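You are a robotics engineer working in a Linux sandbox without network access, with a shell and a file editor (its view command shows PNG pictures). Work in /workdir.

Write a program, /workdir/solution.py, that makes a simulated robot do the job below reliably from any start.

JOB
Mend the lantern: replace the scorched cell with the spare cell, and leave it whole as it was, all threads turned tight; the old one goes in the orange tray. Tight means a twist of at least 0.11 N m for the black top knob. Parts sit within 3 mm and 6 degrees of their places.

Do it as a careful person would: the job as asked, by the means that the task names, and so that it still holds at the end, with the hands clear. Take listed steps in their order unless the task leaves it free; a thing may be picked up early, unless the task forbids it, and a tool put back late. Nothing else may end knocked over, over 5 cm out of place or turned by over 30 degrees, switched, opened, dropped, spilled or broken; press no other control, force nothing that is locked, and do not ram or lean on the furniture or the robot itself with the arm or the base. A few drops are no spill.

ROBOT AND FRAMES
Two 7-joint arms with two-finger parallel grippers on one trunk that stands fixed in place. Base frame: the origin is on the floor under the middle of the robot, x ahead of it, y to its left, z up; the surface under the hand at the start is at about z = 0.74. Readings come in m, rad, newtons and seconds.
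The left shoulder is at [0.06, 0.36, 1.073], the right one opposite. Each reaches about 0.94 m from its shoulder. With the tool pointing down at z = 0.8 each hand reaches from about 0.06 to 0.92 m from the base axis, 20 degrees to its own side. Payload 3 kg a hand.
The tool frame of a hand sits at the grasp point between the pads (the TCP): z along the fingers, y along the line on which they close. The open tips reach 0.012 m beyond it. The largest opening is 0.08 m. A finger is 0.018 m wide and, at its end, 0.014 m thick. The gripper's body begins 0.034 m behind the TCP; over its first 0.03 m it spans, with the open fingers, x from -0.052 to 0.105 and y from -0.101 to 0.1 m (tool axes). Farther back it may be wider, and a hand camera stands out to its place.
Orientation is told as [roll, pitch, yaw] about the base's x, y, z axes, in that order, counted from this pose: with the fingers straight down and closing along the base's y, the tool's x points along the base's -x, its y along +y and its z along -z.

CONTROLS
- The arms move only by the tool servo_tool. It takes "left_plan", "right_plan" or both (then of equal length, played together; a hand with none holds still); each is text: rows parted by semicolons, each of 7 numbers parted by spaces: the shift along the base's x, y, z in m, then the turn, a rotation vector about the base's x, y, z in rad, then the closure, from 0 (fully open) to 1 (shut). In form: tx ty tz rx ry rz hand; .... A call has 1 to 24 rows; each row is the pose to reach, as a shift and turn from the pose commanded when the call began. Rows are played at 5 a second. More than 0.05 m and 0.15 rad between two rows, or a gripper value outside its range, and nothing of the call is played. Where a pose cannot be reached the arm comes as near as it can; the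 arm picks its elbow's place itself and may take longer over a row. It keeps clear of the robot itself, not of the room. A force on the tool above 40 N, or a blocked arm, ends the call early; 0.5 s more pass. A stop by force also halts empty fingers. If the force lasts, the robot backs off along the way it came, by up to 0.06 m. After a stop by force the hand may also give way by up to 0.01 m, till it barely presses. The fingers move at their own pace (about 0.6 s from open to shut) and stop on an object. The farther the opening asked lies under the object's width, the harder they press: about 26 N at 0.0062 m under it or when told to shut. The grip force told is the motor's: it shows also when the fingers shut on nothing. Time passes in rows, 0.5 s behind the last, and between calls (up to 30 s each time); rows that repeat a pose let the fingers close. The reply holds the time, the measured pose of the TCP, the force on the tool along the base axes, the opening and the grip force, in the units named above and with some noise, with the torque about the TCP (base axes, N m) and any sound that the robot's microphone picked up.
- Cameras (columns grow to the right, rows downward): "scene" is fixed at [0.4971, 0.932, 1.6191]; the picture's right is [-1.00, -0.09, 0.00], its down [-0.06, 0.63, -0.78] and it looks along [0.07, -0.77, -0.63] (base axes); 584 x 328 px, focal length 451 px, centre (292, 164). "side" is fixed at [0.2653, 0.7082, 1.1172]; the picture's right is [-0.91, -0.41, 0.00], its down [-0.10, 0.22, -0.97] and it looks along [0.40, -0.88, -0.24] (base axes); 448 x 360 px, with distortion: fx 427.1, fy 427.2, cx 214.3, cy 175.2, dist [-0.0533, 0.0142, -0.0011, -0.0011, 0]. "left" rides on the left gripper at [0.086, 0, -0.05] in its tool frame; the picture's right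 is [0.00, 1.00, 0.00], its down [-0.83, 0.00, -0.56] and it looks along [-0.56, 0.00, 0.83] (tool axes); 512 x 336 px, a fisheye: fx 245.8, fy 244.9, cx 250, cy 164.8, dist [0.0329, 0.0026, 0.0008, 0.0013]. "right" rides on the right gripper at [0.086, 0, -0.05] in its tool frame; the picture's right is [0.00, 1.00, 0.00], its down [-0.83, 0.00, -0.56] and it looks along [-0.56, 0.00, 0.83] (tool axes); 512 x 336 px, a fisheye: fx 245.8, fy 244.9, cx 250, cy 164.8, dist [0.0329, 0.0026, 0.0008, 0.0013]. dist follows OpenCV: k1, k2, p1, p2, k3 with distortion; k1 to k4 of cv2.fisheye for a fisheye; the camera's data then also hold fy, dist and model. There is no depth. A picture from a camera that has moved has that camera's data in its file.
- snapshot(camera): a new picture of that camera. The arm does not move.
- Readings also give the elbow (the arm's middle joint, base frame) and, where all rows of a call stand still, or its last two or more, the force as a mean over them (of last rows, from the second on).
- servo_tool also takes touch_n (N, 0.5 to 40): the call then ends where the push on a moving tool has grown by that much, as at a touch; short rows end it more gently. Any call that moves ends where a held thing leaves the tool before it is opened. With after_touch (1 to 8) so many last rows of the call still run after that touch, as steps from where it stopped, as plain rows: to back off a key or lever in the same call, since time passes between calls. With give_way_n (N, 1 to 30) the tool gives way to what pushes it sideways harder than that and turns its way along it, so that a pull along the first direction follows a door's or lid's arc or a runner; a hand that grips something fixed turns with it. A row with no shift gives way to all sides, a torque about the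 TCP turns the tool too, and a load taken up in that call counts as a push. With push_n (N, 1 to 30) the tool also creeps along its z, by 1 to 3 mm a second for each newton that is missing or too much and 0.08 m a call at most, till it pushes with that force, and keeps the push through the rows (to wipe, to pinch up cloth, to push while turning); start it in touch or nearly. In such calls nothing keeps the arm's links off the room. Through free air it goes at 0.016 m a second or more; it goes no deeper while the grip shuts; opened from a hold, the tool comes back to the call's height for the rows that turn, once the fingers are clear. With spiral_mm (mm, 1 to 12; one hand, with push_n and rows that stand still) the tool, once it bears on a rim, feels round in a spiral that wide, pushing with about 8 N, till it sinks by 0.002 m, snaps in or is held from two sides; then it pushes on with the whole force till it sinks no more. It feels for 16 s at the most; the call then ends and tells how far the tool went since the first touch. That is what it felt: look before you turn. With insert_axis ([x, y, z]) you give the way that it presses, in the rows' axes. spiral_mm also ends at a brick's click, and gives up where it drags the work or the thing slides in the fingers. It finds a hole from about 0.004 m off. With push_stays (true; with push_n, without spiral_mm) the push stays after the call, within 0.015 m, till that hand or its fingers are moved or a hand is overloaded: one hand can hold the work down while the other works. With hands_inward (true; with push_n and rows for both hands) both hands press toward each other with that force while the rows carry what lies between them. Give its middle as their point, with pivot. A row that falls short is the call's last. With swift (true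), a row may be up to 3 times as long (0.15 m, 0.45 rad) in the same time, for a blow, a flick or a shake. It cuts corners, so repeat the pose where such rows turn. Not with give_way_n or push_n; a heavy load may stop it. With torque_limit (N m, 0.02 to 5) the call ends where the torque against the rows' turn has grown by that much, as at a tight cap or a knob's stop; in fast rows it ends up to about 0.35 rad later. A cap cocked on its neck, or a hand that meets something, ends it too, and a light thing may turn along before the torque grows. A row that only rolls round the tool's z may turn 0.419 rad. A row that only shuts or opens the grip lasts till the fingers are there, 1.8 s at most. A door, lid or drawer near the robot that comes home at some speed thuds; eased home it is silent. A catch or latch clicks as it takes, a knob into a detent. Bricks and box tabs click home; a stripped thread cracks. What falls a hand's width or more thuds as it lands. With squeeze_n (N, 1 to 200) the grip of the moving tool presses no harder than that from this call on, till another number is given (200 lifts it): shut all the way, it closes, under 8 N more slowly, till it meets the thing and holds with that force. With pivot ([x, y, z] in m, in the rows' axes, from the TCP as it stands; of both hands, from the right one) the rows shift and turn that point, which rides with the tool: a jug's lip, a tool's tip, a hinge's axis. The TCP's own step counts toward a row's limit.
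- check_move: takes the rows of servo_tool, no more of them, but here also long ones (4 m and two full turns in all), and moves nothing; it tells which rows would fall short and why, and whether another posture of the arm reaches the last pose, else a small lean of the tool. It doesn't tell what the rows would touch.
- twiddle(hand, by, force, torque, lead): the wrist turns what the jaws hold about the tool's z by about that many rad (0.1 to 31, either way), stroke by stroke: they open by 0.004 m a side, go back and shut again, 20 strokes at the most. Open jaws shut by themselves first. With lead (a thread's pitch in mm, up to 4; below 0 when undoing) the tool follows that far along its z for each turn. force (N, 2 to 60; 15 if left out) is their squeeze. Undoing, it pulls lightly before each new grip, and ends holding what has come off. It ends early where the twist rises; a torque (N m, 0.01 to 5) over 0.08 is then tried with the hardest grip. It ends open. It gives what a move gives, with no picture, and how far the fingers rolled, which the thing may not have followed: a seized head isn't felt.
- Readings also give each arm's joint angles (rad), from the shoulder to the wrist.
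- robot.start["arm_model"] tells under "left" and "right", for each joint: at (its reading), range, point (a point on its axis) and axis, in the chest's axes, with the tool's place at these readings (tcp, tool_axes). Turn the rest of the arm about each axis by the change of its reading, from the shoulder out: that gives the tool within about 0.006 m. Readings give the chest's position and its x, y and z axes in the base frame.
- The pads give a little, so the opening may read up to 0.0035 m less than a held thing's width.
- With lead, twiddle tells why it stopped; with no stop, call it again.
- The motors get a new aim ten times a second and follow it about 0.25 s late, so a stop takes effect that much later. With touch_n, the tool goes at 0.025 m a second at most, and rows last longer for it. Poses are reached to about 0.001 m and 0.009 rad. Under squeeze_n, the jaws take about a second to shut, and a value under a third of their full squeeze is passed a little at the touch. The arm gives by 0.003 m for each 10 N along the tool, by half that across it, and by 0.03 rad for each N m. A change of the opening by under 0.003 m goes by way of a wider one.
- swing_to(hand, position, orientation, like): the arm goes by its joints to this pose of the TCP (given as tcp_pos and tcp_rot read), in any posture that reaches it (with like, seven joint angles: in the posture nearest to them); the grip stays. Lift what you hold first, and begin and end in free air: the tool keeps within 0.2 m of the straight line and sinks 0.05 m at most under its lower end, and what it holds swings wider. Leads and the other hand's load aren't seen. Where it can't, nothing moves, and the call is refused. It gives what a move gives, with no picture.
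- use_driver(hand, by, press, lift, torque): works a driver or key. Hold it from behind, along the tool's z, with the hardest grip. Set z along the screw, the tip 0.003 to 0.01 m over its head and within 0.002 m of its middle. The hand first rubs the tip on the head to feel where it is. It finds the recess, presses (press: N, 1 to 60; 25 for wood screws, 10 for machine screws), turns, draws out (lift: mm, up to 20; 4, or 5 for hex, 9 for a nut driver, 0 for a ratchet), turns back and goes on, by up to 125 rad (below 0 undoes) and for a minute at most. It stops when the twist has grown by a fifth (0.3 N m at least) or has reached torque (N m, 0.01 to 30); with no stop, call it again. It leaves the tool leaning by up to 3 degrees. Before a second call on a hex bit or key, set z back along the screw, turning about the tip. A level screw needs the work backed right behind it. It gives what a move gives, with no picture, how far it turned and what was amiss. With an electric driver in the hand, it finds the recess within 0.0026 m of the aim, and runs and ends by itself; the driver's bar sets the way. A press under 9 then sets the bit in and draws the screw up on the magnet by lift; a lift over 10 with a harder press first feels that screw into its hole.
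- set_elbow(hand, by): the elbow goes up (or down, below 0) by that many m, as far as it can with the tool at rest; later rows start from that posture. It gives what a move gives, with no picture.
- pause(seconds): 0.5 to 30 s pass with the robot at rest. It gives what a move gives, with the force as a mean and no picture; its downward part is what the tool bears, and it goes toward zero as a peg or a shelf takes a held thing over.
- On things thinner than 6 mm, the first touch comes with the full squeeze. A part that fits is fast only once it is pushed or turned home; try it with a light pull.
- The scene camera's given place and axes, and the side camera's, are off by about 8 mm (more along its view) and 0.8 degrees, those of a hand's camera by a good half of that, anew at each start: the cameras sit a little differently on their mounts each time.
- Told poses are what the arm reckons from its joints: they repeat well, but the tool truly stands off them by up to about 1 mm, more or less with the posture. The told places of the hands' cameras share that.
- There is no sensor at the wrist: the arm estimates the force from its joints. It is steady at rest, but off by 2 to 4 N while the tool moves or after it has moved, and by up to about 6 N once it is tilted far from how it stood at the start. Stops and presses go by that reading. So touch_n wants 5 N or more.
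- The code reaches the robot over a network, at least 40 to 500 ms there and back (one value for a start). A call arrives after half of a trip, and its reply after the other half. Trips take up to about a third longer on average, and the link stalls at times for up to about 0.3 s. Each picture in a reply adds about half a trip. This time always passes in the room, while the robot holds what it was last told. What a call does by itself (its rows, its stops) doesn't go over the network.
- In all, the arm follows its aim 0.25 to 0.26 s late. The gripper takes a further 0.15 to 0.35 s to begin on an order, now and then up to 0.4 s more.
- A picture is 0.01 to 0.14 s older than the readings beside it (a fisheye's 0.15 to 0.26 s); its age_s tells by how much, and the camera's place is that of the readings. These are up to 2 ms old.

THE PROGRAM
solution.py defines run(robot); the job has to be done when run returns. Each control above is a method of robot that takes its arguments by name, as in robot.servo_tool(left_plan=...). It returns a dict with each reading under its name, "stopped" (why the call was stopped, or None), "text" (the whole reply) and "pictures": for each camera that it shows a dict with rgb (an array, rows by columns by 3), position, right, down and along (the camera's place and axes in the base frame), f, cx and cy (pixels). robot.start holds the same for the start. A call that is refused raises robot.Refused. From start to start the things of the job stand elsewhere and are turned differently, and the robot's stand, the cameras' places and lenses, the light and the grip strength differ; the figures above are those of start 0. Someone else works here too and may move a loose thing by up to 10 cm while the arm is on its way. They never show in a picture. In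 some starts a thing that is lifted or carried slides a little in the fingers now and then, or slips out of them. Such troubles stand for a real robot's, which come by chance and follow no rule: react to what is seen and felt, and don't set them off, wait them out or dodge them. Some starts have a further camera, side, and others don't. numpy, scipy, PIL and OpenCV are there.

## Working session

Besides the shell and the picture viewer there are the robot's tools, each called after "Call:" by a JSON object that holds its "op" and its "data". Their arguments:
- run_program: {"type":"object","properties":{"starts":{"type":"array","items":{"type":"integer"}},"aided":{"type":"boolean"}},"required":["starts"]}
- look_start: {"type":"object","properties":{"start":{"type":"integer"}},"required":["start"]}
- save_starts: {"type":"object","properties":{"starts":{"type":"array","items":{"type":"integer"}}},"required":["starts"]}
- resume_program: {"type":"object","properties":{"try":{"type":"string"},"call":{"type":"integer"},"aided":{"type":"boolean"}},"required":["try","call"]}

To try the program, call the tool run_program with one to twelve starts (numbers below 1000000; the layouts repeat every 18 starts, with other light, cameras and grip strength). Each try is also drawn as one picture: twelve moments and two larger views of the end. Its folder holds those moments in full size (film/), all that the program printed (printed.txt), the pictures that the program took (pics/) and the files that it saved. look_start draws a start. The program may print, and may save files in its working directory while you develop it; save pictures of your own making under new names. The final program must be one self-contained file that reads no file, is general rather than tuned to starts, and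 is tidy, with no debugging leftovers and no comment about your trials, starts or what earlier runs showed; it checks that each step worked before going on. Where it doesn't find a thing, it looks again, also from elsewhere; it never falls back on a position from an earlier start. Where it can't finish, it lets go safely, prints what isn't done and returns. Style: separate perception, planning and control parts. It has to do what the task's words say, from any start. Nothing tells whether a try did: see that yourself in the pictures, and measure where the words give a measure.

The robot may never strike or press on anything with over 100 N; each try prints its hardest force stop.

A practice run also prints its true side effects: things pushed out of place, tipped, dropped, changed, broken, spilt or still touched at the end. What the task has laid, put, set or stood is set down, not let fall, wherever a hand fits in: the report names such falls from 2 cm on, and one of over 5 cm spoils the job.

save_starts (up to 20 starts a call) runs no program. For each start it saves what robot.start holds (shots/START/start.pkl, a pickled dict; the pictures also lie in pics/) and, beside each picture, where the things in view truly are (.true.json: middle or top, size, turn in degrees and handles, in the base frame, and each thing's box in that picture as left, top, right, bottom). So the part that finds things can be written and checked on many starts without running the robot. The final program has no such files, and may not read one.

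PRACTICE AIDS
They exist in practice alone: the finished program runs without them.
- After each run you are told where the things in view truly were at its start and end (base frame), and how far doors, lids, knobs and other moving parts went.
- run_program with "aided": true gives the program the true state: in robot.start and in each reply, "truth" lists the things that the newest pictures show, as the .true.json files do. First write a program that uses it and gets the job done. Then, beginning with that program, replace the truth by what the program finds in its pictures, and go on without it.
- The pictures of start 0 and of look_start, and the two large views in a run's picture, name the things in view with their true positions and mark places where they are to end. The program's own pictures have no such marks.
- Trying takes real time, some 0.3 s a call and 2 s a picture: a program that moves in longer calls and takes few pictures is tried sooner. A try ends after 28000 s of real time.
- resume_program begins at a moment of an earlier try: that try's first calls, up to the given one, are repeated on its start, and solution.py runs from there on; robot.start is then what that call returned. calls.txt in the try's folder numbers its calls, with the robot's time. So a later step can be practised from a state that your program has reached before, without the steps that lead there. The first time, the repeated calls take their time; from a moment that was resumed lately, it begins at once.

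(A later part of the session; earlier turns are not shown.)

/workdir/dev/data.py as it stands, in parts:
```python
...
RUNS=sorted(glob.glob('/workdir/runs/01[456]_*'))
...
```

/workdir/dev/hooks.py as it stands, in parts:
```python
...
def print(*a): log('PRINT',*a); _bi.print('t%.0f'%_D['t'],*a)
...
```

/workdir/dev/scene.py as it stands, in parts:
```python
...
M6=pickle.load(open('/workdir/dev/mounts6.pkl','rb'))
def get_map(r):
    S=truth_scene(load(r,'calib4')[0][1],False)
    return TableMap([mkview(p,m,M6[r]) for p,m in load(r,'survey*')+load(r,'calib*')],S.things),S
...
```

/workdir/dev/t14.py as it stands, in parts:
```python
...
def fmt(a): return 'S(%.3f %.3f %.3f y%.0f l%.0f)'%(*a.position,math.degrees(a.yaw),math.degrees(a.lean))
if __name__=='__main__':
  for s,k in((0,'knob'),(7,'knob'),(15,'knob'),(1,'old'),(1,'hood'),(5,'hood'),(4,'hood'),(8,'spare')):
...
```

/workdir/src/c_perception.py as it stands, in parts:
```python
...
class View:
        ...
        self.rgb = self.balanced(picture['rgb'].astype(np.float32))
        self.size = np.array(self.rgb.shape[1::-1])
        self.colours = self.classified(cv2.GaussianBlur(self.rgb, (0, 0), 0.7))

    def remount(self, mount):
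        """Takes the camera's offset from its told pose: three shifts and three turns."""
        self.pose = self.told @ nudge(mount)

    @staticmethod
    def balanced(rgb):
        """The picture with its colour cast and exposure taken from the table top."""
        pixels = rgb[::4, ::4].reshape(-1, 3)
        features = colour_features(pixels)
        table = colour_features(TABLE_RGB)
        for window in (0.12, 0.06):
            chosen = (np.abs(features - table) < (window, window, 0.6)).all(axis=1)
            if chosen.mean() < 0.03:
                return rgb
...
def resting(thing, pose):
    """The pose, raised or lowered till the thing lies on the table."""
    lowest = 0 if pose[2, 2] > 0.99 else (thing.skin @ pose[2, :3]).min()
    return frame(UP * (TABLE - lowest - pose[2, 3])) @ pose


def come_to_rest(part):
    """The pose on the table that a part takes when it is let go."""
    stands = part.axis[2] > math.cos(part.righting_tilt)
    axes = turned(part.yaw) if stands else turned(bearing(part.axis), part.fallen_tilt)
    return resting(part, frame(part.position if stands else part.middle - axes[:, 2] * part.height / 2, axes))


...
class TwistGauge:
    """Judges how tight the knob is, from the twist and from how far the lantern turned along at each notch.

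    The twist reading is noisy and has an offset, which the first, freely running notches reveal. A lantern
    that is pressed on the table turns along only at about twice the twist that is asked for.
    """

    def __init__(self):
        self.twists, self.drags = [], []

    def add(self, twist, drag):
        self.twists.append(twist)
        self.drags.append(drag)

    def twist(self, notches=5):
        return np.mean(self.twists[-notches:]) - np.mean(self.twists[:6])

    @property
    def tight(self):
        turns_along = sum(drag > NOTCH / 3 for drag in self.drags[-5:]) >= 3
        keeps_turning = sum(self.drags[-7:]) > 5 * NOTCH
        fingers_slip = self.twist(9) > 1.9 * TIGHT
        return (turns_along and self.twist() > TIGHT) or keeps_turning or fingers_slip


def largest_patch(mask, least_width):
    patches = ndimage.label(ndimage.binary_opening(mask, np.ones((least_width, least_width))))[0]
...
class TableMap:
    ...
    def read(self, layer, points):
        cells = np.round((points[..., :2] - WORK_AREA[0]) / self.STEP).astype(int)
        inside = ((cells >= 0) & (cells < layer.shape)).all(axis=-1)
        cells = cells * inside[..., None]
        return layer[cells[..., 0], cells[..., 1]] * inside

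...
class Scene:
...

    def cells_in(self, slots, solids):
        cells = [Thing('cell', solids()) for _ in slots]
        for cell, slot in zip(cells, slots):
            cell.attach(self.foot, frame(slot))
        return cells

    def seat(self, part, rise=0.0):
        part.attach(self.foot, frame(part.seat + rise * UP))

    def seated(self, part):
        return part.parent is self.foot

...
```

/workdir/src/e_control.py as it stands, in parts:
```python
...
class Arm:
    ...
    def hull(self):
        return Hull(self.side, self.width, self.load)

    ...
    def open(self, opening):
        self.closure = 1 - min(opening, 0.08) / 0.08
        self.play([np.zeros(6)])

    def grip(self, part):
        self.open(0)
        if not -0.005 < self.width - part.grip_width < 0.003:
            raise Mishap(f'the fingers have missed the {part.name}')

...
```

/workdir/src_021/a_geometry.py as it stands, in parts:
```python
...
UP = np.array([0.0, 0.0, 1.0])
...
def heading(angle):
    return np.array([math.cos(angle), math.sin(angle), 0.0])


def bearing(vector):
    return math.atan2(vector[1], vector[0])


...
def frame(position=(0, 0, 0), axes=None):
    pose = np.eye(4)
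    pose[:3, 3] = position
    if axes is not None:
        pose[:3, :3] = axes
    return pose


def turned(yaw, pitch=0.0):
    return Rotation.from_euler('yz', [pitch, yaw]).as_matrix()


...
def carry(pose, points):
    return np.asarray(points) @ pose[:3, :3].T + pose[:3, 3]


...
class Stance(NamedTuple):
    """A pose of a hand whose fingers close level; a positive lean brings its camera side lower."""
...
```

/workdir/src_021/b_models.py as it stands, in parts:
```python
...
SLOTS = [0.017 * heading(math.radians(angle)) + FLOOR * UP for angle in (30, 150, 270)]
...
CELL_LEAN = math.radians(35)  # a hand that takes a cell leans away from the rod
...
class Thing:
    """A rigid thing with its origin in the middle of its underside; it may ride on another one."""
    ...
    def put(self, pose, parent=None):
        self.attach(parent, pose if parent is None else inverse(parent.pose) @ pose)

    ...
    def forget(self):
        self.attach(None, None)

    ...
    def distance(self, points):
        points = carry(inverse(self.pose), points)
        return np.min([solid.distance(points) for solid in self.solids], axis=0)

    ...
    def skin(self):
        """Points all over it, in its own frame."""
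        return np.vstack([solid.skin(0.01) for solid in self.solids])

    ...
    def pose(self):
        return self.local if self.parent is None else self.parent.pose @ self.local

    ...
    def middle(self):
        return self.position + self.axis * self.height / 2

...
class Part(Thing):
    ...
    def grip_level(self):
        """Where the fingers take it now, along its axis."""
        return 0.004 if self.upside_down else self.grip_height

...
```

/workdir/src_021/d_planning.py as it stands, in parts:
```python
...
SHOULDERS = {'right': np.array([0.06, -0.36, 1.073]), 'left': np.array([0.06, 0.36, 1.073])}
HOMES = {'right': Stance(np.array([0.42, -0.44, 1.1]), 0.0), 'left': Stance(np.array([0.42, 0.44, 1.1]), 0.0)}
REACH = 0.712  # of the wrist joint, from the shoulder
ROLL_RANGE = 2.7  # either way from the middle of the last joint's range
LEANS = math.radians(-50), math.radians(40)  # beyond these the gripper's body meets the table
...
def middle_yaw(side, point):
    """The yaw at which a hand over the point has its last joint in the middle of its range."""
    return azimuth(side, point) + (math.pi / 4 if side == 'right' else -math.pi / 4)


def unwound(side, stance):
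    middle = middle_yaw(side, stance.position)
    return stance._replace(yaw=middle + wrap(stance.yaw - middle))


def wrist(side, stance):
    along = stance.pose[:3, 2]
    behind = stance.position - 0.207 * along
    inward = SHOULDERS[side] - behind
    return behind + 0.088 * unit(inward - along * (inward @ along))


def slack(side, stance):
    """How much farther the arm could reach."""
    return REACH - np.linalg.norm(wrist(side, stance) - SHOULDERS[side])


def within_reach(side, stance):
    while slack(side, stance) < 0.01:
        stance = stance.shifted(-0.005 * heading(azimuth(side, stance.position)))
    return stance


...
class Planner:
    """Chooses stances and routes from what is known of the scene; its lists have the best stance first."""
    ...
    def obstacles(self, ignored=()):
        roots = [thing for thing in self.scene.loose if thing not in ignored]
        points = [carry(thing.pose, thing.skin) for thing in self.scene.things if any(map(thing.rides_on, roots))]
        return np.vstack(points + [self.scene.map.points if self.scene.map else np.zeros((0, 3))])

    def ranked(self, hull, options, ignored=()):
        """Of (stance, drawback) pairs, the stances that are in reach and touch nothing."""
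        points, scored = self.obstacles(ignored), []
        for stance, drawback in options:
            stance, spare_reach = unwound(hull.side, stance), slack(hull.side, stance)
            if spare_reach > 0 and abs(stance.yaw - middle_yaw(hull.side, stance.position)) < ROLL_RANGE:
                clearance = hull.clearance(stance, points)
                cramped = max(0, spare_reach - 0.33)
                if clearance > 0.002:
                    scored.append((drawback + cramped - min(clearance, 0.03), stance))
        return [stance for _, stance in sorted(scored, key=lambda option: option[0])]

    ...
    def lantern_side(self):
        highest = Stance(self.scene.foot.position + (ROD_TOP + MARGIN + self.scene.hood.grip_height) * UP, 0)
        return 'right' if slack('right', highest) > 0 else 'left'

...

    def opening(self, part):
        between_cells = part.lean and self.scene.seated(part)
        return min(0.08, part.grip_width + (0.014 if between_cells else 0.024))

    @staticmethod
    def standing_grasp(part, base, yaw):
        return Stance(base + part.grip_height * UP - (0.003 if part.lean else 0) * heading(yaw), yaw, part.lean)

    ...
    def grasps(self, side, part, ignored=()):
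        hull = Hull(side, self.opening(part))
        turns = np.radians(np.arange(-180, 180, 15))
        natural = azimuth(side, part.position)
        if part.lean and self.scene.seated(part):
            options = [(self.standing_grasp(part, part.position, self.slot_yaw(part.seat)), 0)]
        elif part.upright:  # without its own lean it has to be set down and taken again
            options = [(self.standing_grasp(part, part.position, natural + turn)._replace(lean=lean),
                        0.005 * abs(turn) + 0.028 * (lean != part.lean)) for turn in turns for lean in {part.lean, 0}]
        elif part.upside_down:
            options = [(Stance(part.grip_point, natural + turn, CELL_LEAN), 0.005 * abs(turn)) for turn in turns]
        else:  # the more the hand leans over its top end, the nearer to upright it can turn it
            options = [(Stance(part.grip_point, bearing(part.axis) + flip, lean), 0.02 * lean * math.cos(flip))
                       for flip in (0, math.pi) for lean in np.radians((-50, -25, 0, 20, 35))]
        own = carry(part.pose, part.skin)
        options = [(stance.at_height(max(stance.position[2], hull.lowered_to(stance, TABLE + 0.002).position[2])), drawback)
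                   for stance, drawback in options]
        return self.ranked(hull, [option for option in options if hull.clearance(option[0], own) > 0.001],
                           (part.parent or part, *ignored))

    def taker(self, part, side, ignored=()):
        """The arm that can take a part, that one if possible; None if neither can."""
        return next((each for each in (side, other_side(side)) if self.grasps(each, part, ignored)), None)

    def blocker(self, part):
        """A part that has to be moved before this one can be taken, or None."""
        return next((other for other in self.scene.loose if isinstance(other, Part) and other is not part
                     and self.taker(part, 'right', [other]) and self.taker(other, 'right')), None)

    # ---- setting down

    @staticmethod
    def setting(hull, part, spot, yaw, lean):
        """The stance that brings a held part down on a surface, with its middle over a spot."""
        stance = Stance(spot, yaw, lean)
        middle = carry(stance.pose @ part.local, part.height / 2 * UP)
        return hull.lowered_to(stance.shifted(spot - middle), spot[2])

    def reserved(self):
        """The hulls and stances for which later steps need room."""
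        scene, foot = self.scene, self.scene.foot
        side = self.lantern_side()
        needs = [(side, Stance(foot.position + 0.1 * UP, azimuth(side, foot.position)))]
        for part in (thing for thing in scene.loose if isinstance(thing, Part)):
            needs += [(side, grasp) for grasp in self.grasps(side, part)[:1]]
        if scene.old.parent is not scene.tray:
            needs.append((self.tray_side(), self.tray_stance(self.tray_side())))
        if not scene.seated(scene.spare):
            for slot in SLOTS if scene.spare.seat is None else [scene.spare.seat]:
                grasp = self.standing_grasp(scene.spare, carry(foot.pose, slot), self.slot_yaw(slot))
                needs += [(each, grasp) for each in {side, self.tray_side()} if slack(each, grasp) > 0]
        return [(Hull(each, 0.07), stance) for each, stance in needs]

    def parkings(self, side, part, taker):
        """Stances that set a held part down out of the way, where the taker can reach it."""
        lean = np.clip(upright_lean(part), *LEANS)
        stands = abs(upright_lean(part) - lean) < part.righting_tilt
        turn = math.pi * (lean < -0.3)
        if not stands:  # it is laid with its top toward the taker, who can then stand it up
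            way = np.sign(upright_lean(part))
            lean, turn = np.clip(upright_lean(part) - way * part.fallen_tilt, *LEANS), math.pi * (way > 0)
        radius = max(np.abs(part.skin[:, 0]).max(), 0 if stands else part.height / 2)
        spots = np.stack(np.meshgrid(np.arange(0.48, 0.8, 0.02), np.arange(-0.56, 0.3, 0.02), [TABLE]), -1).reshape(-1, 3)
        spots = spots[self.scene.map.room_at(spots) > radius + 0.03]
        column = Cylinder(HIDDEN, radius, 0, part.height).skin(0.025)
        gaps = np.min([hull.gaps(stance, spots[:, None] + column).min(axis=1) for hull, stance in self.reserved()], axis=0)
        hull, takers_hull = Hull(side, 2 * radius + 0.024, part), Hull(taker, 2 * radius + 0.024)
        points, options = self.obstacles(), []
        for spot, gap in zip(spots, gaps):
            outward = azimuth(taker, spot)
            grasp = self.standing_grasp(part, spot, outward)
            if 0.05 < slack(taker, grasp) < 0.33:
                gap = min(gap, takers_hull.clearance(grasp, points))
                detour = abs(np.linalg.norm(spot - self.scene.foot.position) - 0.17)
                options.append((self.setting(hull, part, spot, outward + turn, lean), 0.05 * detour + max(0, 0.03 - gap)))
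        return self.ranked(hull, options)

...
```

View /workdir/runs/022_start4/film.png

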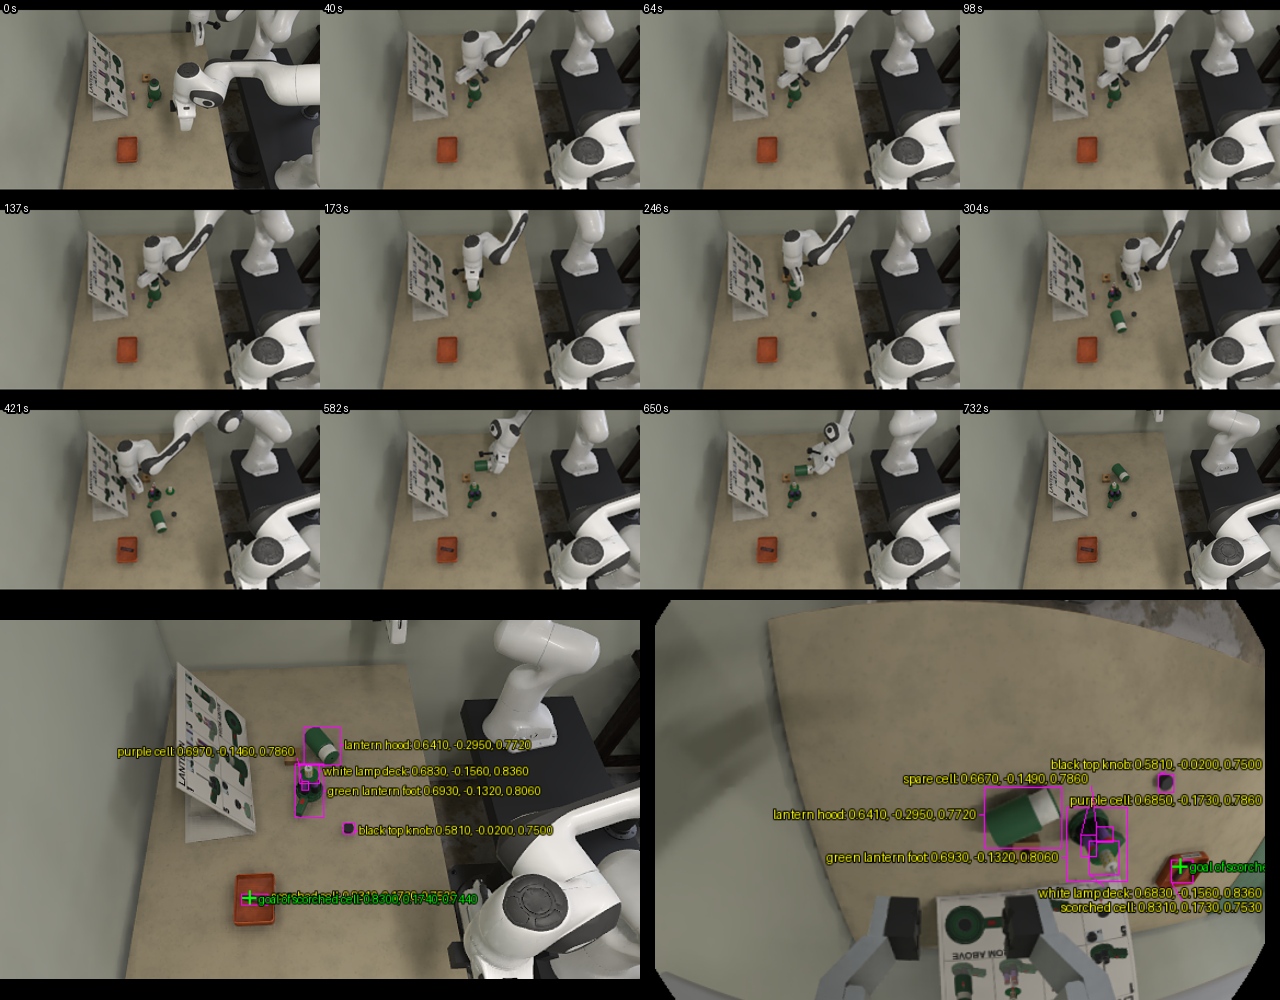

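```bash
cd /workdir && cat dev/t9.py; cat > solution.py <<'EOF'
import numpy as np
def run(robot):
    s=robot.start
    print(s['right_elbow'],s['right_joint angles'],s['right_tcp_pos'],s['right_tcp_rot'])
    o=robot.servo_tool(right_plan='0 0 0.02 0 0 0 0;0 0 0.04 0 0 0 0;0 0 0.04 0 0 0 0'); print(o['stopped'],o['right_elbow'],o['right_joint angles'])
    for k in range(3):
        o=robot.set_elbow(hand='right',by=0.1); print(o['text'][:200]); print(o['right_elbow'],o['right_joint angles'],o['right_tcp_pos'])
    o=robot.servo_tool(right_plan=';'.join('0 0 %.3f 0 0 0 0'%(-.01*k) for k in (1,2,3,4,5,6,7,8,8))); print(o['stopped'],o['right_elbow'],o['right_joint angles'],o['right_tcp_pos'])
    print({k:(v if k!='joints' else [(j['range']) for j in v]) for k,v in s['arm_model']['right'].items()} if 'arm_model' in s else '')
EOF
```

```text
from scene import *
import time
def f(a): return 'S(%.3f %.3f %.3f y%.0f l%.0f)'%(*a.position,math.degrees(a.yaw),math.degrees(a.lean))
def hold(S,part,st):
    h=Thing('hand',[]); h.put(st.pose); part.put(part.pose,h); return h
done=set()
for r in RUNS:
    n=int(r.split('start')[1])%18
    if n in done or r not in M6: continue
    done.add(n); t0=time.time()
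    mp,S=get_map(r); S.map=mp; P=Planner(S); side=P.lantern_side(); ts=P.tray_side()
    out=['L%d'%n,side,ts,'foot',S.foot.position[:2].round(2)]
    for part in(S.knob,S.hood,S.deck):
        g=P.grasps(side,part); h=hold(S,part,g[0]); k=P.parkings(side,part,side); h.put(k[0].pose); part.put(come_to_rest(part))
        out+=[part.name[:4],len(g),len(k),part.position[:2].round(2)]
    S.cells=S.cells_in(SLOTS[:2],good_cell_solids); S.old.seat=S.spare.seat=SLOTS[2]; S.seat(S.old)
    tk=P.taker(S.old,ts); out+=['old by',tk]
    g=P.grasps(tk,S.old); h=hold(S,S.old,g[0]); out+=[f(g[0])]
    if tk!=ts:
        k=P.parkings(tk,S.old,ts); h.put(k[0].pose); S.old.put(come_to_rest(S.old)); out+=['via',S.old.position[:2].round(2)]
        g=P.grasps(ts,S.old); h=hold(S,S.old,g[0])
    l=P.layings(ts,S.old); out+=['lay',len(l),f(l[0]) if l else None]
    if l: h.put(l[0].pose); S.old.put(come_to_rest(S.old),S.tray); out+=[S.in_tray(S.old)]
    for part in(S.spare,S.deck,S.hood,S.knob):
        g=P.grasps(side,part)
        if g[0].lean!=part.lean:
            h=hold(S,part,g[0]); k=P.parkings(side,part,side); h.put(k[0].pose); part.put(come_to_rest(part)); out+=['REPARK',f(g[0]),part.position[:2].round(2)]; g=P.grasps(side,part); out+=[f(g[0])]
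        h=hold(S,part,g[0]); e=P.entrances(side,part); 
        rt=P.route(Hull(side,part.grip_width,part),g[0],e[0],CARRY)
        out+=[part.name[:4],len(g),len(e),'z%.2f'%max(s.position[2] for s in rt)]; S.seat(part)
    print(*out,'%.1fs'%(time.time()-t0),flush=True)
```

Call:
{"op": "resume_program", "data": {"try": "022_start4", "call": 393, "aided": true}}

```text
start 4: the program ran to its end; ended at 643 s after 5 calls; force stops 0; side effects: none; picture: runs/023_start4/film.png
truly, at the start (base frame, m): green lantern foot middle [0.693, -0.132, 0.806], turned -113.0 degrees; spare cell middle [0.805, -0.141, 0.772], turned 96.0 degrees; lantern hood middle [0.683, -0.156, 0.809], turned -113.0 degrees; black top knob middle [0.683, -0.156, 0.874], turned -113.0 degrees; scrap top [0.83, 0.174, 0.744], turned -90.0 degrees; orange tray middle [0.83, 0.174, 0.754], turned -90.0 degrees; spare cell stand middle [0.73, -0.276, 0.752], turned -90.0 degrees
truly, at the end (base frame, m): green lantern foot middle [0.693, -0.132, 0.806], turned -112.0 degrees; purple cell middle [0.685, -0.173, 0.786], turned -112.0 degrees; purple cell middle [0.697, -0.146, 0.786], turned -112.0 degrees; spare cell middle [0.667, -0.149, 0.786], turned -22.0 degrees; white lamp deck middle [0.683, -0.156, 0.836], turned -112.0 degrees; lantern hood middle [0.621, -0.317, 0.772], turned -86.0 degrees; black top knob middle [0.581, -0.02, 0.75], turned 19.0 degrees; scorched cell middle [0.831, 0.173, 0.753], turned 76.0 degrees; scrap top [0.83, 0.174, 0.744], turned -90.0 degrees; spare cell stand middle [0.73, -0.276, 0.752], turned -90.0 degrees; lantern leaflet middle [0.953, -0.219, 0.873], turned -83.0 degrees
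[0.2211, -0.584, 1.247] [-1.215, 0.871, 1.087, 2.416, -2.761, 0.614, -1.127] [0.5814, -0.3188, 0.822] [0.004, 0.869, -3.056]
None [0.203, -0.568, 1.28] [-1.274, 0.759, 1.178, 2.44, -2.67, 0.545, -1.127]
t: 638.0
left_tcp_pos: [0.42, 0.4409, 1.0999]
left_tcp_rot: [0.002, 0.002, 0.0]
left_wrist_force: [-0.2, 0.0, -0.2]
left_ft_torque: [-0.27, -0.11, 0.01]
left_width: 0.0295
left_finger_force: 0.0
left_
[0.22, -0.474, 1.3341] [-0.969, 0.464, 0.946, 2.391, -2.838, 0.415, -0.667] [0.5821, -0.3188, 0.8621]
t: 639.0
left_tcp_pos: [0.4201, 0.4408, 1.0999]
left_tcp_rot: [0.0, 0.003, 0.0]
left_wrist_force: [-0.3, -0.1, -0.1]
left_ft_torque: [-0.22, -0.17, 0.08]
left_width: 0.0295
left_finger_force: 0.0
left
[0.22, -0.474, 1.3341] [-0.967, 0.464, 0.944, 2.391, -2.834, 0.414, -0.67] [0.5819, -0.3191, 0.8619]
t: 640.0
left_tcp_pos: [0.4201, 0.4408, 1.0999]
left_tcp_rot: [0.0, 0.003, 0.0]
left_wrist_force: [-0.2, -0.1, 0.0]
left_ft_torque: [-0.24, -0.15, 0.14]
left_width: 0.0295
left_finger_force: 0.0
left_
[0.22, -0.474, 1.3341] [-0.967, 0.464, 0.944, 2.391, -2.834, 0.414, -0.67] [0.5819, -0.3191, 0.8619]
None [0.241, -0.5872, 1.2209] [-1.136, 0.944, 0.988, 2.375, -2.855, 0.658, -1.084] [0.582, -0.3187, 0.7822]
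{'at': [0.10472, -0.38834, 0.11537, 2.44835, 0.04782, 1.07879, 0.18727], 'range': [[-2.86234, 2.86234], [-1.72788, 1.72788], [-2.86234, 2.86234], [0.10472, 3.03687], [-2.86234, 2.86234], [-0.57596, 3.12414], [-3.64774, 2.07694]], 'point': [[0.06, -0.36, 0.0], [0.06, -0.36, 0.0], [-0.059, -0.3725, 0.2925], [0.0155, -0.3551, 0.3235], [0.3855, -0.2805, 0.215], [0.3855, -0.2805, 0.215], [0.4721, -0.2641, 0.1081]], 'axis': [[0.0, 0.0, 1.0], [-0.1046, 0.9945, 0.0], [-0.3765, -0.0396, 0.9256], [-0.2099, 0.9768, -0.0436], [0.8662, 0.1651, -0.4717], [-0.1879, 0.9822, -0.0014], [0.0012, -0.0012, -1.0]], 'slides': [False, False, False, False, False, False, False], 'tcp': [0.4722, -0.2642, 0.0081], 'tool_axes': [[-1.0, -0.0017, -0.0012], [-0.0017, 1.0, -0.0012], [0.0012, -0.0012, -1.0]]}
```

```bash
cd /workdir && for s in 9 10 14 2 12; do echo == $s; grep -A4 -E ' DROP ' runs/022_start$s/log.txt | grep -v -E 'PRINT|put_in|take_off|dispose' | cut -c1-150; grep -E 'search .* -> ' runs/022_start$s/log.txt | head -4 | cut -c1-260; done; awk '/DROP lamp deck/{f=1} f' runs/022_start7/log.txt | grep -v 'look p' | sed 's/old\[[^]]*\] tilt90\/90//; s/tray\[[^]]*\]//; s/cpu.*//; s/foot.*//' | cut -c1-160 | head -48
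```

```text
== 9
t315 c228  DROP scorched cell 1 S(0.7984 0.0222 0.8211 y165 l-24) tilt 0.0
t320 c232  search scorched cell
t328 c236     look p056 right S(0.7128 0.0097 0.9523 y29 l-9)
--
t355 c252   DROP spare cell 1 S(0.8028 -0.3382 0.8414 y51 l30) tilt 0.0
t360 c256  search spare cell
t363 c259     look p060 right S(0.7359 -0.2619 0.9520 y8 l-9)
t328 c236  search scorched cell -> None knob[1. -1. -0.2] hood[-0.2 -0.5 -0.5] deck[0.4 -1.5 0.2] old[3.2 1.2 -4. ] tilt90/90 spare[1.6 -1.5 0.5] tray[0. 2.] foot[0.8 -0.7] y-0/-56 cpu1.5
t363 c259  search spare cell -> None knob[-0.8 -1.5 -0.1] hood[0.6 -1.2 -0.2] deck[-1.2 -1.1 0.2] old[3.2 1.2 -4. ] tilt90/90 spare[1.2 -0.8 0.5] tray[0. 2.] foot[-0.8 -0.4] y0/-56 cpu0.9
t740 c560  search hood -> None old[1.5 -0.5 -4. ] tilt90/90 tray[-1. 0.] foot[0.4 -2.2] y1/-60 cpu0.4
t742 c563  search knob -> None old[1.5 -0.5 -4. ] tilt90/90 tray[-1. 0.] foot[0.7 -1.6] y1/-60 cpu0.4
== 10
t288 c178   DROP hood 1 S(0.6385 -0.1811 0.9852 y17 l-0) tilt 0
t294 c182  search hood
t297 c185     look p045 right S(0.5792 -0.1575 0.9516 y21 l-8)
--
t371 c226  DROP scorched cell 1 S(0.6383 -0.1854 0.8558 y11 l26) tilt 0
t377 c230  search scorched cell
t380 c233     look p055 right S(0.6332 -0.1687 0.9524 y18 l-9)
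--
t582 c340    DROP hood 2 S(0.4563 -0.1833 0.8358 y108 l-42) tilt 0.0
t588 c344  search hood
t593 c347     look p078 right S(0.4714 -0.1669 0.9522 y25 l-9)
t297 c185  search hood -> None knob[-1.2 1.8 -0.1] hood[-0.6 -0.7 -0.1] tilt90/90 spare[-0.4 0.3 0.5] tray[2. 2.] foot[-0.8 0.2] y-0/-104 cpu1.6
t380 c233  search scorched cell -> None knob[-0.6 1.7 -0.2] hood[-0.6 -0.7 -0.1] tilt90/90 deck[-0.7 -0.2 0.2] old[-1.1 0.4 0.1] spare[-0.5 0.3 0.5] tray[3. 4.] foot[-0.8 0. ] y0/-104 cpu0.8
t593 c347  search hood -> None knob[-1.8 1.7 -0.1] hood[-0.5 -0. -0.2] tilt90/90 old[0.9 3. -4.5] tilt90/90 tray[2. 2.] foot[-0.8 0.3] y-1/-104 cpu2.4
t1000 c605  search hood -> None old[0.  0.7 -4.5] tilt90/90 tray[1. -0.] foot[-0.2 -0.8] y0/-101 cpu0.4
== 14
t255 c179   DROP hood 1 S(0.6580 -0.2981 0.8958 y5 l34) tilt 0.6
t260 c183  search hood
t263 c186     look p045 right S(0.6194 -0.3018 0.9522 y6 l-9)
--
t432 c284    DROP spare cell 1 S(0.4892 -0.0901 0.8159 y206 l-16) tilt -0.6
t438 c288  search spare cell
t446 c292     look p065 right S(0.4565 -0.1103 0.9520 y32 l-9)
t263 c186  search hood -> None knob[1.3 1.5 -0.1] hood[1.4 1.1 -0.2] tilt90/90 spare[0.8 1.5 -0. ] tilt90/90 foot[1.4 0.7] y-1/-17 cpu1.9
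t446 c292  search spare cell -> None knob[-1.  0.7 -0.1] hood[0.6 1.1 -0.3] tilt90/90 deck[0.1 0.4 0.2] old[-1.8 0.5 -3.9] tilt90/90 spare[0.2 0.3 -0. ] tilt90/90 foot[-0.3 0. ] y0/-17 cpu0.9
t936 c633  search hood -> None old[1.7 4.1 -4.7] tilt90/90 tray[3. 4.] foot[-0.3 1.4] y0/-28 cpu0.4
t939 c636  search knob -> None old[1.7 4.1 -4.7] tilt90/90 tray[3. 4.] foot[-0.2 1.3] y0/-28 cpu0.4
== 2
t244 c188   DROP hood 1 S(0.6271 -0.2087 0.8748 y14 l-0) tilt 0.0
t250 c192  search hood
t252 c195     look p045 right S(0.5224 -0.2677 0.9525 y11 l-8)
--
t276 c211   DROP lamp deck 1 S(0.5440 -0.1878 0.8705 y20 l0) tilt 0.0
t278 c212     !  ['heard: thud'] [0.4998, -0.2004, 0.8183] [1.3, 1.5, 0.2]
t282 c215  search lamp deck
--
t486 c347   DROP lamp deck 2 S(0.6300 -0.1638 0.9035 y19 l-0) tilt 0
t488 c348     !  ['heard: thud'] [0.7157, -0.1407, 0.9134] [0.5, 1.5, -0.2]
t491 c351  search lamp deck
t252 c195  search hood -> None knob[1.1 1.2 -0.1] hood[0.2 0.6 -0.2] spare[1. 0.6 0.5] foot[0.2 0.6] y-0/-116 cpu1.0
t284 c218  search lamp deck -> None knob[1.  1.1 -0.1] hood[-0.1 0.4 -0.2] deck[-0.  0.7 0.2] spare[1. 0.9 0.5] foot[0.4 0.5] y-0/-116 cpu0.6
t493 c354  search lamp deck -> None knob[0.6 -0. -0.1] hood[-0.1 1.7 -0.2] deck[-0.3 1.2 0.2] old[-0.6 0.3 -3.8] tilt90/90 tray[2. -1.] foot[-0.2 0.9] y-0/-116 cpu0.9
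t818 c614  search hood -> None old[-0.6 0.3 -3.8] tilt90/90 tray[2. -1.] foot[1.3 1.4] y1/-126 cpu0.5
== 12
t289 c206   DROP lamp deck 1 S(0.6023 -0.2695 0.8629 y9 l34) tilt 0.6
t291 c207     !  ['heard: thud'] [0.6029, -0.2704, 0.8629] [2.0, 2.8, -0.9]
t295 c210  search lamp deck
--
t471 c326   DROP hood 2 S(0.6111 -0.1086 0.9790 y24 l0) tilt 0
t473 c327     !  ['heard: thud'] [0.6512, -0.1693, 0.9849] [1.8, -0.1, 0.9]
t476 c330  search hood
--
t643 c429   DROP knob 2 S(0.4804 -0.1601 0.8942 y25 l0) tilt 0.0
t645 c430     !  ['heard: thud'] [0.5489, -0.1644, 0.8957] [0.4, -0.5, 1.1]
t649 c433 screw_on
t649 c433  search knob
t298 c213  search lamp deck -> None knob[1.1 -0.2 -0.1] hood[0.8 0.5 -0.1] deck[0.8 0.2 0.2] spare[1.6 0.1 0.5] tray[3. 1.] foot[1.5 0.3] y0/-62 cpu0.8
t478 c333  search hood -> None knob[0.8 -0.1 -0.1] hood[0.4 -0.4 -0. ] tilt90/90 old[2.3 2.3 -3.9] tilt90/90 tray[3. 1.] foot[1.2 0.2] y0/-62 cpu1.4
t564 c381  search hood -> None knob[1.2 0.2 -0.1] hood[1.1 0.5 -0.2] old[0.  2.9 -4.1] tilt90/90 tray[1. 2.] foot[1.7 0.6] y0/-62 cpu1.5
t651 c436  search knob -> None knob[0.2 -0.2 -0.1] old[1.9 0.8 -3.7] tilt90/90 tray[3. -0.] foot[1. 0.4] y0/-62 cpu1.3
t544 c312   DROP lamp deck 2 S(0.6066 -0.2424 0.9224 y12 l-34) tilt -0.6
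t547 c313     !  ['heard: thud'] [0.6065, -0.2425, 0.9222] [0.2, 1.2, 0.2]
t549 c315 PRINT Trouble: the lamp deck has slipped out of the fingers.
t551 c316 put_in lamp deck
t551 c316  search lamp deck
t553 c319  search lamp deck -> None knob[-1.9 -0.8 -0.1] hood[-0.8 0.6 0.2] tilt90/90 deck[-1.5 -0.6 0.7] tilt118/116  
t553 c319  insert lamp deck
t553 c319   pick lamp deck
t558 c321    approach [7: S(0.4967 -0.2490 0.7567 y-46 l-50)] 0.9050 -> S(0.4967 -0.2490 0.7567 y-46 l-50) S(0.4982 -0.2489 0.9196 y-46 l-50) 
t558 c322    check lamp deck -> True knob[-1.2 -0.9 -0.1] hood[-0.2 0.7 -0. ] tilt90/90 deck[-0.7 -0.4 0.7] tilt118/116  
t573 c326    lower 0.8067 -> False S(0.4964 -0.2487 0.8072 y-45 l-50) 
t573 c327    check lamp deck -> True knob[-1.1 -1.2 -0.1] hood[-0.2 0.7 -0. ] tilt90/90 deck[-0.5 -1.  0.3] tilt118/116 
t579 c329    lower 0.7567 -> False S(0.4978 -0.2500 0.7568 y-46 l-50) 
t586 c334    grip lamp deck -> None w0.0213 
t587 c336      fit_held True [-0.2 -0.1  0.7] lean66.5
t587 c336    check None -> True knob[-1.1 -1.3 -0.1] hood[-0.2 0.7 -0. ] tilt90/90 deck*[-0.3 -0.5 -0.3] tilt117/116 
t587 c336   park lamp deck right
t593 c338    approach [312: S(0.6397 -0.2799 0.7741 y8 l40)] 0.7800 -> S(0.6397 -0.2799 0.7741 y8 l40) S(0.6403 -0.2792 0.8182 y8 l17) 
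t593 c339      fit_held True [ 1.5 -0.1 -0. ] lean66.0
t593 c339    check None -> True knob[-1.1 -1.3 -0.1] hood[-0.2 0.7 -0. ] tilt90/90 deck*[-0.5 0.  0.5] tilt49/48   
t598 c341      !  ['right hand out of reach, approached as far as the arm can: row 7 (row 7: joint 6 at its end (1 is at the shoulder); shor'] [0.6408, -0.2799,
t598 c341    lower 0.7669 -> False S(0.6408 -0.2799 0.7992 y8 l40) 
t598 c341 PRINT Trouble: something is in the way of the lamp deck.
t598 c341 park lamp deck right
t598 c342    check_move right hand would fall short: row 11 (row 11: joint 6 at its end (1 is at the shoulder); short by 0.021 m and 0.0 rad; another posture of
t602 c344  approach [312: S(0.6409 -0.2796 0.7749 y8 l40)] 0.7800 -> S(0.6609 -0.2796 0.7749 y8 l40) S(0.6614 -0.2795 0.8191 y8 l17) 
t602 c345    fit_held True [-0.5  0.4  0.1] lean65.8
t602 c345  check None -> True knob[-1.1 -1.3 -0.1] hood[-0.2 0.7 -0. ] tilt90/90 deck*[-0.9 0.2 0.6] tilt49/48   
t610 c347    ! stopped in row 16 (right hand): the force on the tool changed by as mu [] [0.6605, -0.2803, 0.7739] [-1.3, -0.1, 1.5]
t610 c347  lower 0.7665 -> True S(0.6605 -0.2803 0.7739 y7 l40) 
t613 c350  check lamp deck -> True knob[-1.1 -1.3 -0.1] hood[-0.2 0.7 -0. ] tilt90/90 deck[-1.  0.4 0. ]   
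t613 c350 put_in lamp deck
t613 c350  insert lamp deck
t613 c350   pick lamp deck
t617 c352    approach [21: S(0.6500 -0.2816 0.7639 y8 l0)] 0.9050 -> S(0.6500 -0.2816 0.7639 y8 l0) S(0.6500 -0.2808 0.9170 y8 l-0) 
t617 c353    check lamp deck -> True knob[-1.7 -1.1 -0.1] hood[-1.5 0.4 -0. ] tilt90/90 deck[-0.7 0.5 0.2]   
t631 c357    lower 0.8141 -> False S(0.6499 -0.2819 0.8143 y8 l-0) 
t631 c358    check lamp deck -> True knob[-1.7 -0.5 -0.2] hood[-1.5 0.4 -0. ] tilt90/90 deck[-0.6 0.5 0.5]   
t640 c363    lower 0.7643 -> False S(0.6498 -0.2819 0.7645 y8 l-0) 
t647 c368    grip lamp deck -> None w0.0216 
t648 c370      fit_held True [0.7 0.1 0.4] lean0.3
t648 c370    check None -> True knob[-1.7 -0.5 -0.2] hood[-1.5 0.4 -0. ] tilt90/90 deck*[-0.7 0.7 0.6]   
t653 c372   approach [1: S(0.7481 -0.1301 0.9033 y18 l0)] 0.7800 -> S(0.7481 -0.1301 0.9033 y18 l0) S(0.7488 -0.1297 0.9136 y18 l1) 
t653 c373     fit_held True [-0.1 -0.1  0.1] lean0.3
t653 c373   check lantern -> True knob[-1.7 -0.5 -0.2] hood[-1.  0.  0.2] tilt90/90 deck*[-0.5 0.3 0.4]   
t657 c375   lower 0.9034 -> False S(0.7488 -0.1307 0.9030 y18 l-0) 
t657 c376     fit_held True [-0.1  0.1 -0.3] lean0.3
t657 c376   check lantern -> True knob[-1.7 -0.5 -0.2] hood[-1.  0.5 0.3] tilt90/90 deck*[-0.5 0.3 0.1]   
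```

```bash
cd /workdir && python - <<'EOF'
p='src/b_models.py'; s=open(p).read()
old=s[s.index("    @property\n    def grip_level(self):"):]
new='''    @property
    def grip_point(self):
        return self.position + self.grip_height * self.axis

    def width_at(self, point):
        """How wide it is between fingers that close at a point."""
        level = (point - self.position) @ self.axis
        return 2 * max(solid.radius for solid in self.solids if solid.low - 0.01 < level < solid.high + 0.01)
'''
s=s.replace(old,new); open(p,'w').write(s)

p='src/d_planning.py'; s=open(p).read()
s=s.replace('''def within_reach(side, stance):''','''def strain(side, stance):
    """How far the fingers point above the line of the forearm; the wrist bends only a little that way."""
    span = wrist(side, stance) - SHOULDERS[side]
    length = np.linalg.norm(span)
    spread = math.acos((length ** 2 + FOREARM ** 2 - UPPER_ARM ** 2) / (2 * length * FOREARM))
    slope = math.asin(span[2] / length) - spread - FOREARM_KINK
    return stance.pose[:3, 2] @ (math.cos(slope) * UP - math.sin(slope) * heading(bearing(span)))


def within_reach(side, stance):''')
s=s.replace("REACH = 0.712  # of the wrist joint, from the shoulder\n","UPPER_ARM, FOREARM, FOREARM_KINK = 0.327, 0.393, 0.21\nREACH = 0.712  # of the wrist joint, from the shoulder\n")
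s=s.replace('''            stance, spare_reach = unwound(hull.side, stance), slack(hull.side, stance)
            if spare_reach > 0 and abs(stance.yaw - middle_yaw(hull.side, stance.position)) < ROLL_RANGE:
                clearance = hull.clearance(stance, points)
                cramped = max(0, spare_reach - 0.33)
                if clearance > 0.002:
                    scored.append((drawback + cramped - min(clearance, 0.03), stance))
''','''            stance = unwound(hull.side, stance)
            if slack(hull.side, stance) > 0 and abs(stance.yaw - middle_yaw(hull.side, stance.position)) < ROLL_RANGE:
                clearance = hull.clearance(stance, points)
                drawback += 0.06 * max(0, strain(hull.side, stance) - 0.4)
                if clearance > 0.002:
                    scored.append((drawback - min(clearance, 0.03), stance))
''')
old=s[s.index("    def opening(self, part):"):s.index("    @staticmethod\n    def standing_grasp")]
new='''    def opening(self, part):
        cramped = part.lean and self.scene.seated(part) or not part.upright
        return min(0.08, part.width_at(part.grip_point if part.upright else part.middle) + (0.014 if cramped else 0.024))

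'''
s=s.replace(old,new)
old=s[s.index("        elif part.upright:  # without"):s.index("        own = carry(part.pose, part.skin)")]
new='''        elif part.upright:  # without its own lean it has to be set down and taken again
            options = [(self.standing_grasp(part, part.position, natural + turn)._replace(lean=lean),
                        0.005 * abs(turn) + 0.028 * (lean != part.lean)) for turn in turns for lean in (0, CELL_LEAN)]
        elif part.upside_down:
            options = [(Stance(part.position - 0.004 * UP, natural + turn, CELL_LEAN), 0.005 * abs(turn)) for turn in turns]
        else:  # the more the hand leans over its top end, the nearer to upright it can turn it
            options = [(Stance(part.grip_point - back * part.axis, bearing(part.axis) + flip, lean),
                        0.02 * lean * math.cos(flip) + back)
                       for back in np.arange(0, part.grip_height - 0.01, 0.04) for flip in (0, math.pi)
                       for lean in np.radians((-50, -25, 0, 20, 35)) if back == 0 or lean * math.cos(flip) >= 0]
'''
s=s.replace(old,new)
old=s[s.index("    def blocker(self, part):"):s.index("    # ---- setting down")]
new='''    def blocker(self, part):
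        """The nearest part that can be taken away, if other parts keep the hands from this one; else None."""
        others = [other for other in self.scene.strewn if other is not part and self.taker(other, 'right')]
        if not self.taker(part, 'right', self.scene.strewn):
            return None
        return min(others, key=lambda other: other.distance(part.middle), default=None)

'''
s=s.replace(old,new)
s=s.replace('''        for part in (thing for thing in scene.loose if isinstance(thing, Part)):
            needs += [(side, grasp) for grasp in self.grasps(side, part)[:1]]
''','''        for part in scene.strewn:
            needs += [(side, grasp) for grasp in (self.grasps(side, part) or self.grasps(side, part, scene.strewn))[:1]]
''')
s=s.replace('''        radius = max(np.abs(part.skin[:, 0]).max()''','''        if abs(lean - part.lean) > 0.3 or not stands:  # the wrist leans more easily sideways
            turn += np.sign(SHOULDERS[taker][1])
        radius = max(np.abs(part.skin[:, 0]).max()''')
open(p,'w').write(s)

p='src/c_perception.py'; s=open(p).read()
s=s.replace('''    def cells_in(self, slots, solids):''','''    @property
    def strewn(self):
        return [thing for thing in self.loose if thing in self.parts]

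    def cells_in(self, slots, solids):''')
open(p,'w').write(s)
p='src/e_control.py'; s=open(p).read()
s=s.replace("self.width - part.grip_width <","self.width - part.width_at(self.stance.position) <")
open(p,'w').write(s)
EOF
sed -i 's/part.grip_width,part/part.width_at(part.grip_point),part/' dev/t9.py
cat > dev/t15.py <<'EOF'
# Monte Carlo: can a dropped part be taken?
from scene import *
import time,copy,collections
def hold(S,part,st):
    h=Thing('hand',[]); h.put(st.pose); part.put(part.pose,h); return h
def park(P,S,part,side):
    g=P.grasps(side,part); h=hold(S,part,g[0]); k=P.parkings(side,part,side); h.put(k[0].pose); part.put(come_to_rest(part))
def drop(S,P,part,rng,rmin,rmax,lying=True):
    for _ in range(500):
        part.forget(); pts=P.obstacles()
        c=S.foot.position+rng.uniform(rmin,rmax)*heading(rng.uniform(math.pi/2-.4,3*math.pi/2+.4))
        ax=turned(rng.uniform(0,6.3),part.fallen_tilt*lying)
        part.put(resting(part,frame(c-ax[:,2]*part.height/2,ax)))
        own=carry(part.pose,part.skin)
        if part.distance(pts).min()>.001 and S.foot.distance(own).min()>.001: return
def scenarios(n=6):
  done=set(); rng=np.random.default_rng(1)
  for r in RUNS:
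    L=int(r.split('start')[1])%18
    if L in done or r not in M6: continue
    done.add(L); mp,S=get_map(r); S.map=mp; P=Planner(S); side=P.lantern_side()
    park(P,S,S.knob,side)
    for k in range(n): drop(S,P,S.hood,rng,.07,.16); yield L,'hood',S,P,S.hood
    S.seat(S.hood); park(P,S,S.hood,side); park(P,S,S.deck,side)
    S.cells=S.cells_in(SLOTS[:2],good_cell_solids); S.old.seat=S.spare.seat=SLOTS[2]
    for k in range(n): drop(S,P,S.old,rng,.045,.14); yield L,'cell',S,P,S.old
if __name__=='__main__':
  C=collections.Counter(); t0=time.time()
  for L,name,S,P,part in scenarios():
    t=P.taker(part,'right'); res=t or ('blocker' if P.blocker(part) else 'NONE')
    C[name,res]+=1
    if res=='NONE': print(L,name,'r %.3f'%np.linalg.norm((part.middle-S.foot.position)[:2]),part.middle.round(2),'gap %.3f'%S.foot.distance(carry(part.pose,part.skin)).min(),'free of foot',P.taker(part,'right',S.strewn+[S.foot]),flush=True)
  print(C,time.time()-t0)
EOF
cd dev && OMP_NUM_THREADS=1 python t15.py
```

```text
0 cell r 0.051 [ 0.5  -0.14  0.75] gap 0.002 free of foot right
9 cell r 0.124 [ 0.82 -0.04  0.75] gap 0.054 free of foot None
9 cell r 0.055 [ 0.76 -0.19  0.75] gap 0.004 free of foot right
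1 hood r 0.087 [ 0.72 -0.12  0.77] gap 0.015 free of foot right
1 cell r 0.103 [ 0.77 -0.25  0.75] gap 0.030 free of foot None
10 cell r 0.056 [ 0.62 -0.2   0.75] gap 0.002 free of foot right
14 cell r 0.091 [ 0.59 -0.16  0.75] gap 0.010 free of foot right
4 cell r 0.086 [ 0.68 -0.24  0.75] gap 0.016 free of foot right
7 hood r 0.087 [ 0.76 -0.21  0.77] gap 0.017 free of foot right
7 cell r 0.065 [ 0.69 -0.1   0.75] gap 0.016 free of foot right
7 cell r 0.055 [ 0.72 -0.17  0.75] gap 0.003 free of foot right
8 hood r 0.112 [ 0.69 -0.28  0.77] gap 0.041 free of foot right
8 cell r 0.110 [ 0.72 -0.11  0.75] gap 0.011 free of foot right
17 cell r 0.112 [ 0.67 -0.09  0.75] gap 0.012 free of foot right
Counter({('hood', 'right'): 92, ('cell', 'right'): 63, ('cell', 'blocker'): 32, ('hood', 'blocker'): 13, ('cell', 'NONE'): 11, ('hood', 'NONE'): 3, ('cell', 'left'): 2}) 67.84958553314209
```

```bash
cd /workdir && ls && wc -l src/* && cat build.py
```

```text
build.py
crop.py
dev
ls_truth.py
mont.py
pics
pr.sh
runs
shots
solution.py
src
src_021
src_old
start0
topng.py
v
  184 src/a_geometry.py
  175 src/b_models.py
  579 src/c_perception.py
  323 src/d_planning.py
  558 src/e_control.py
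 1819 total
import sys
parts=[open('/workdir/src/%s.py'%n).read().strip('\n') for n in('a_geometry','b_models','c_perception','d_planning','e_control')]
text='\n\n\n'.join(parts)+'\n'
for extra in sys.argv[1:]: text+='\n\n'+open('/workdir/dev/%s.py'%extra).read()
open('/workdir/solution.py','w').write(text)
compile(text,'solution.py','exec'); print(len(text.split('\n')),'lines')
```

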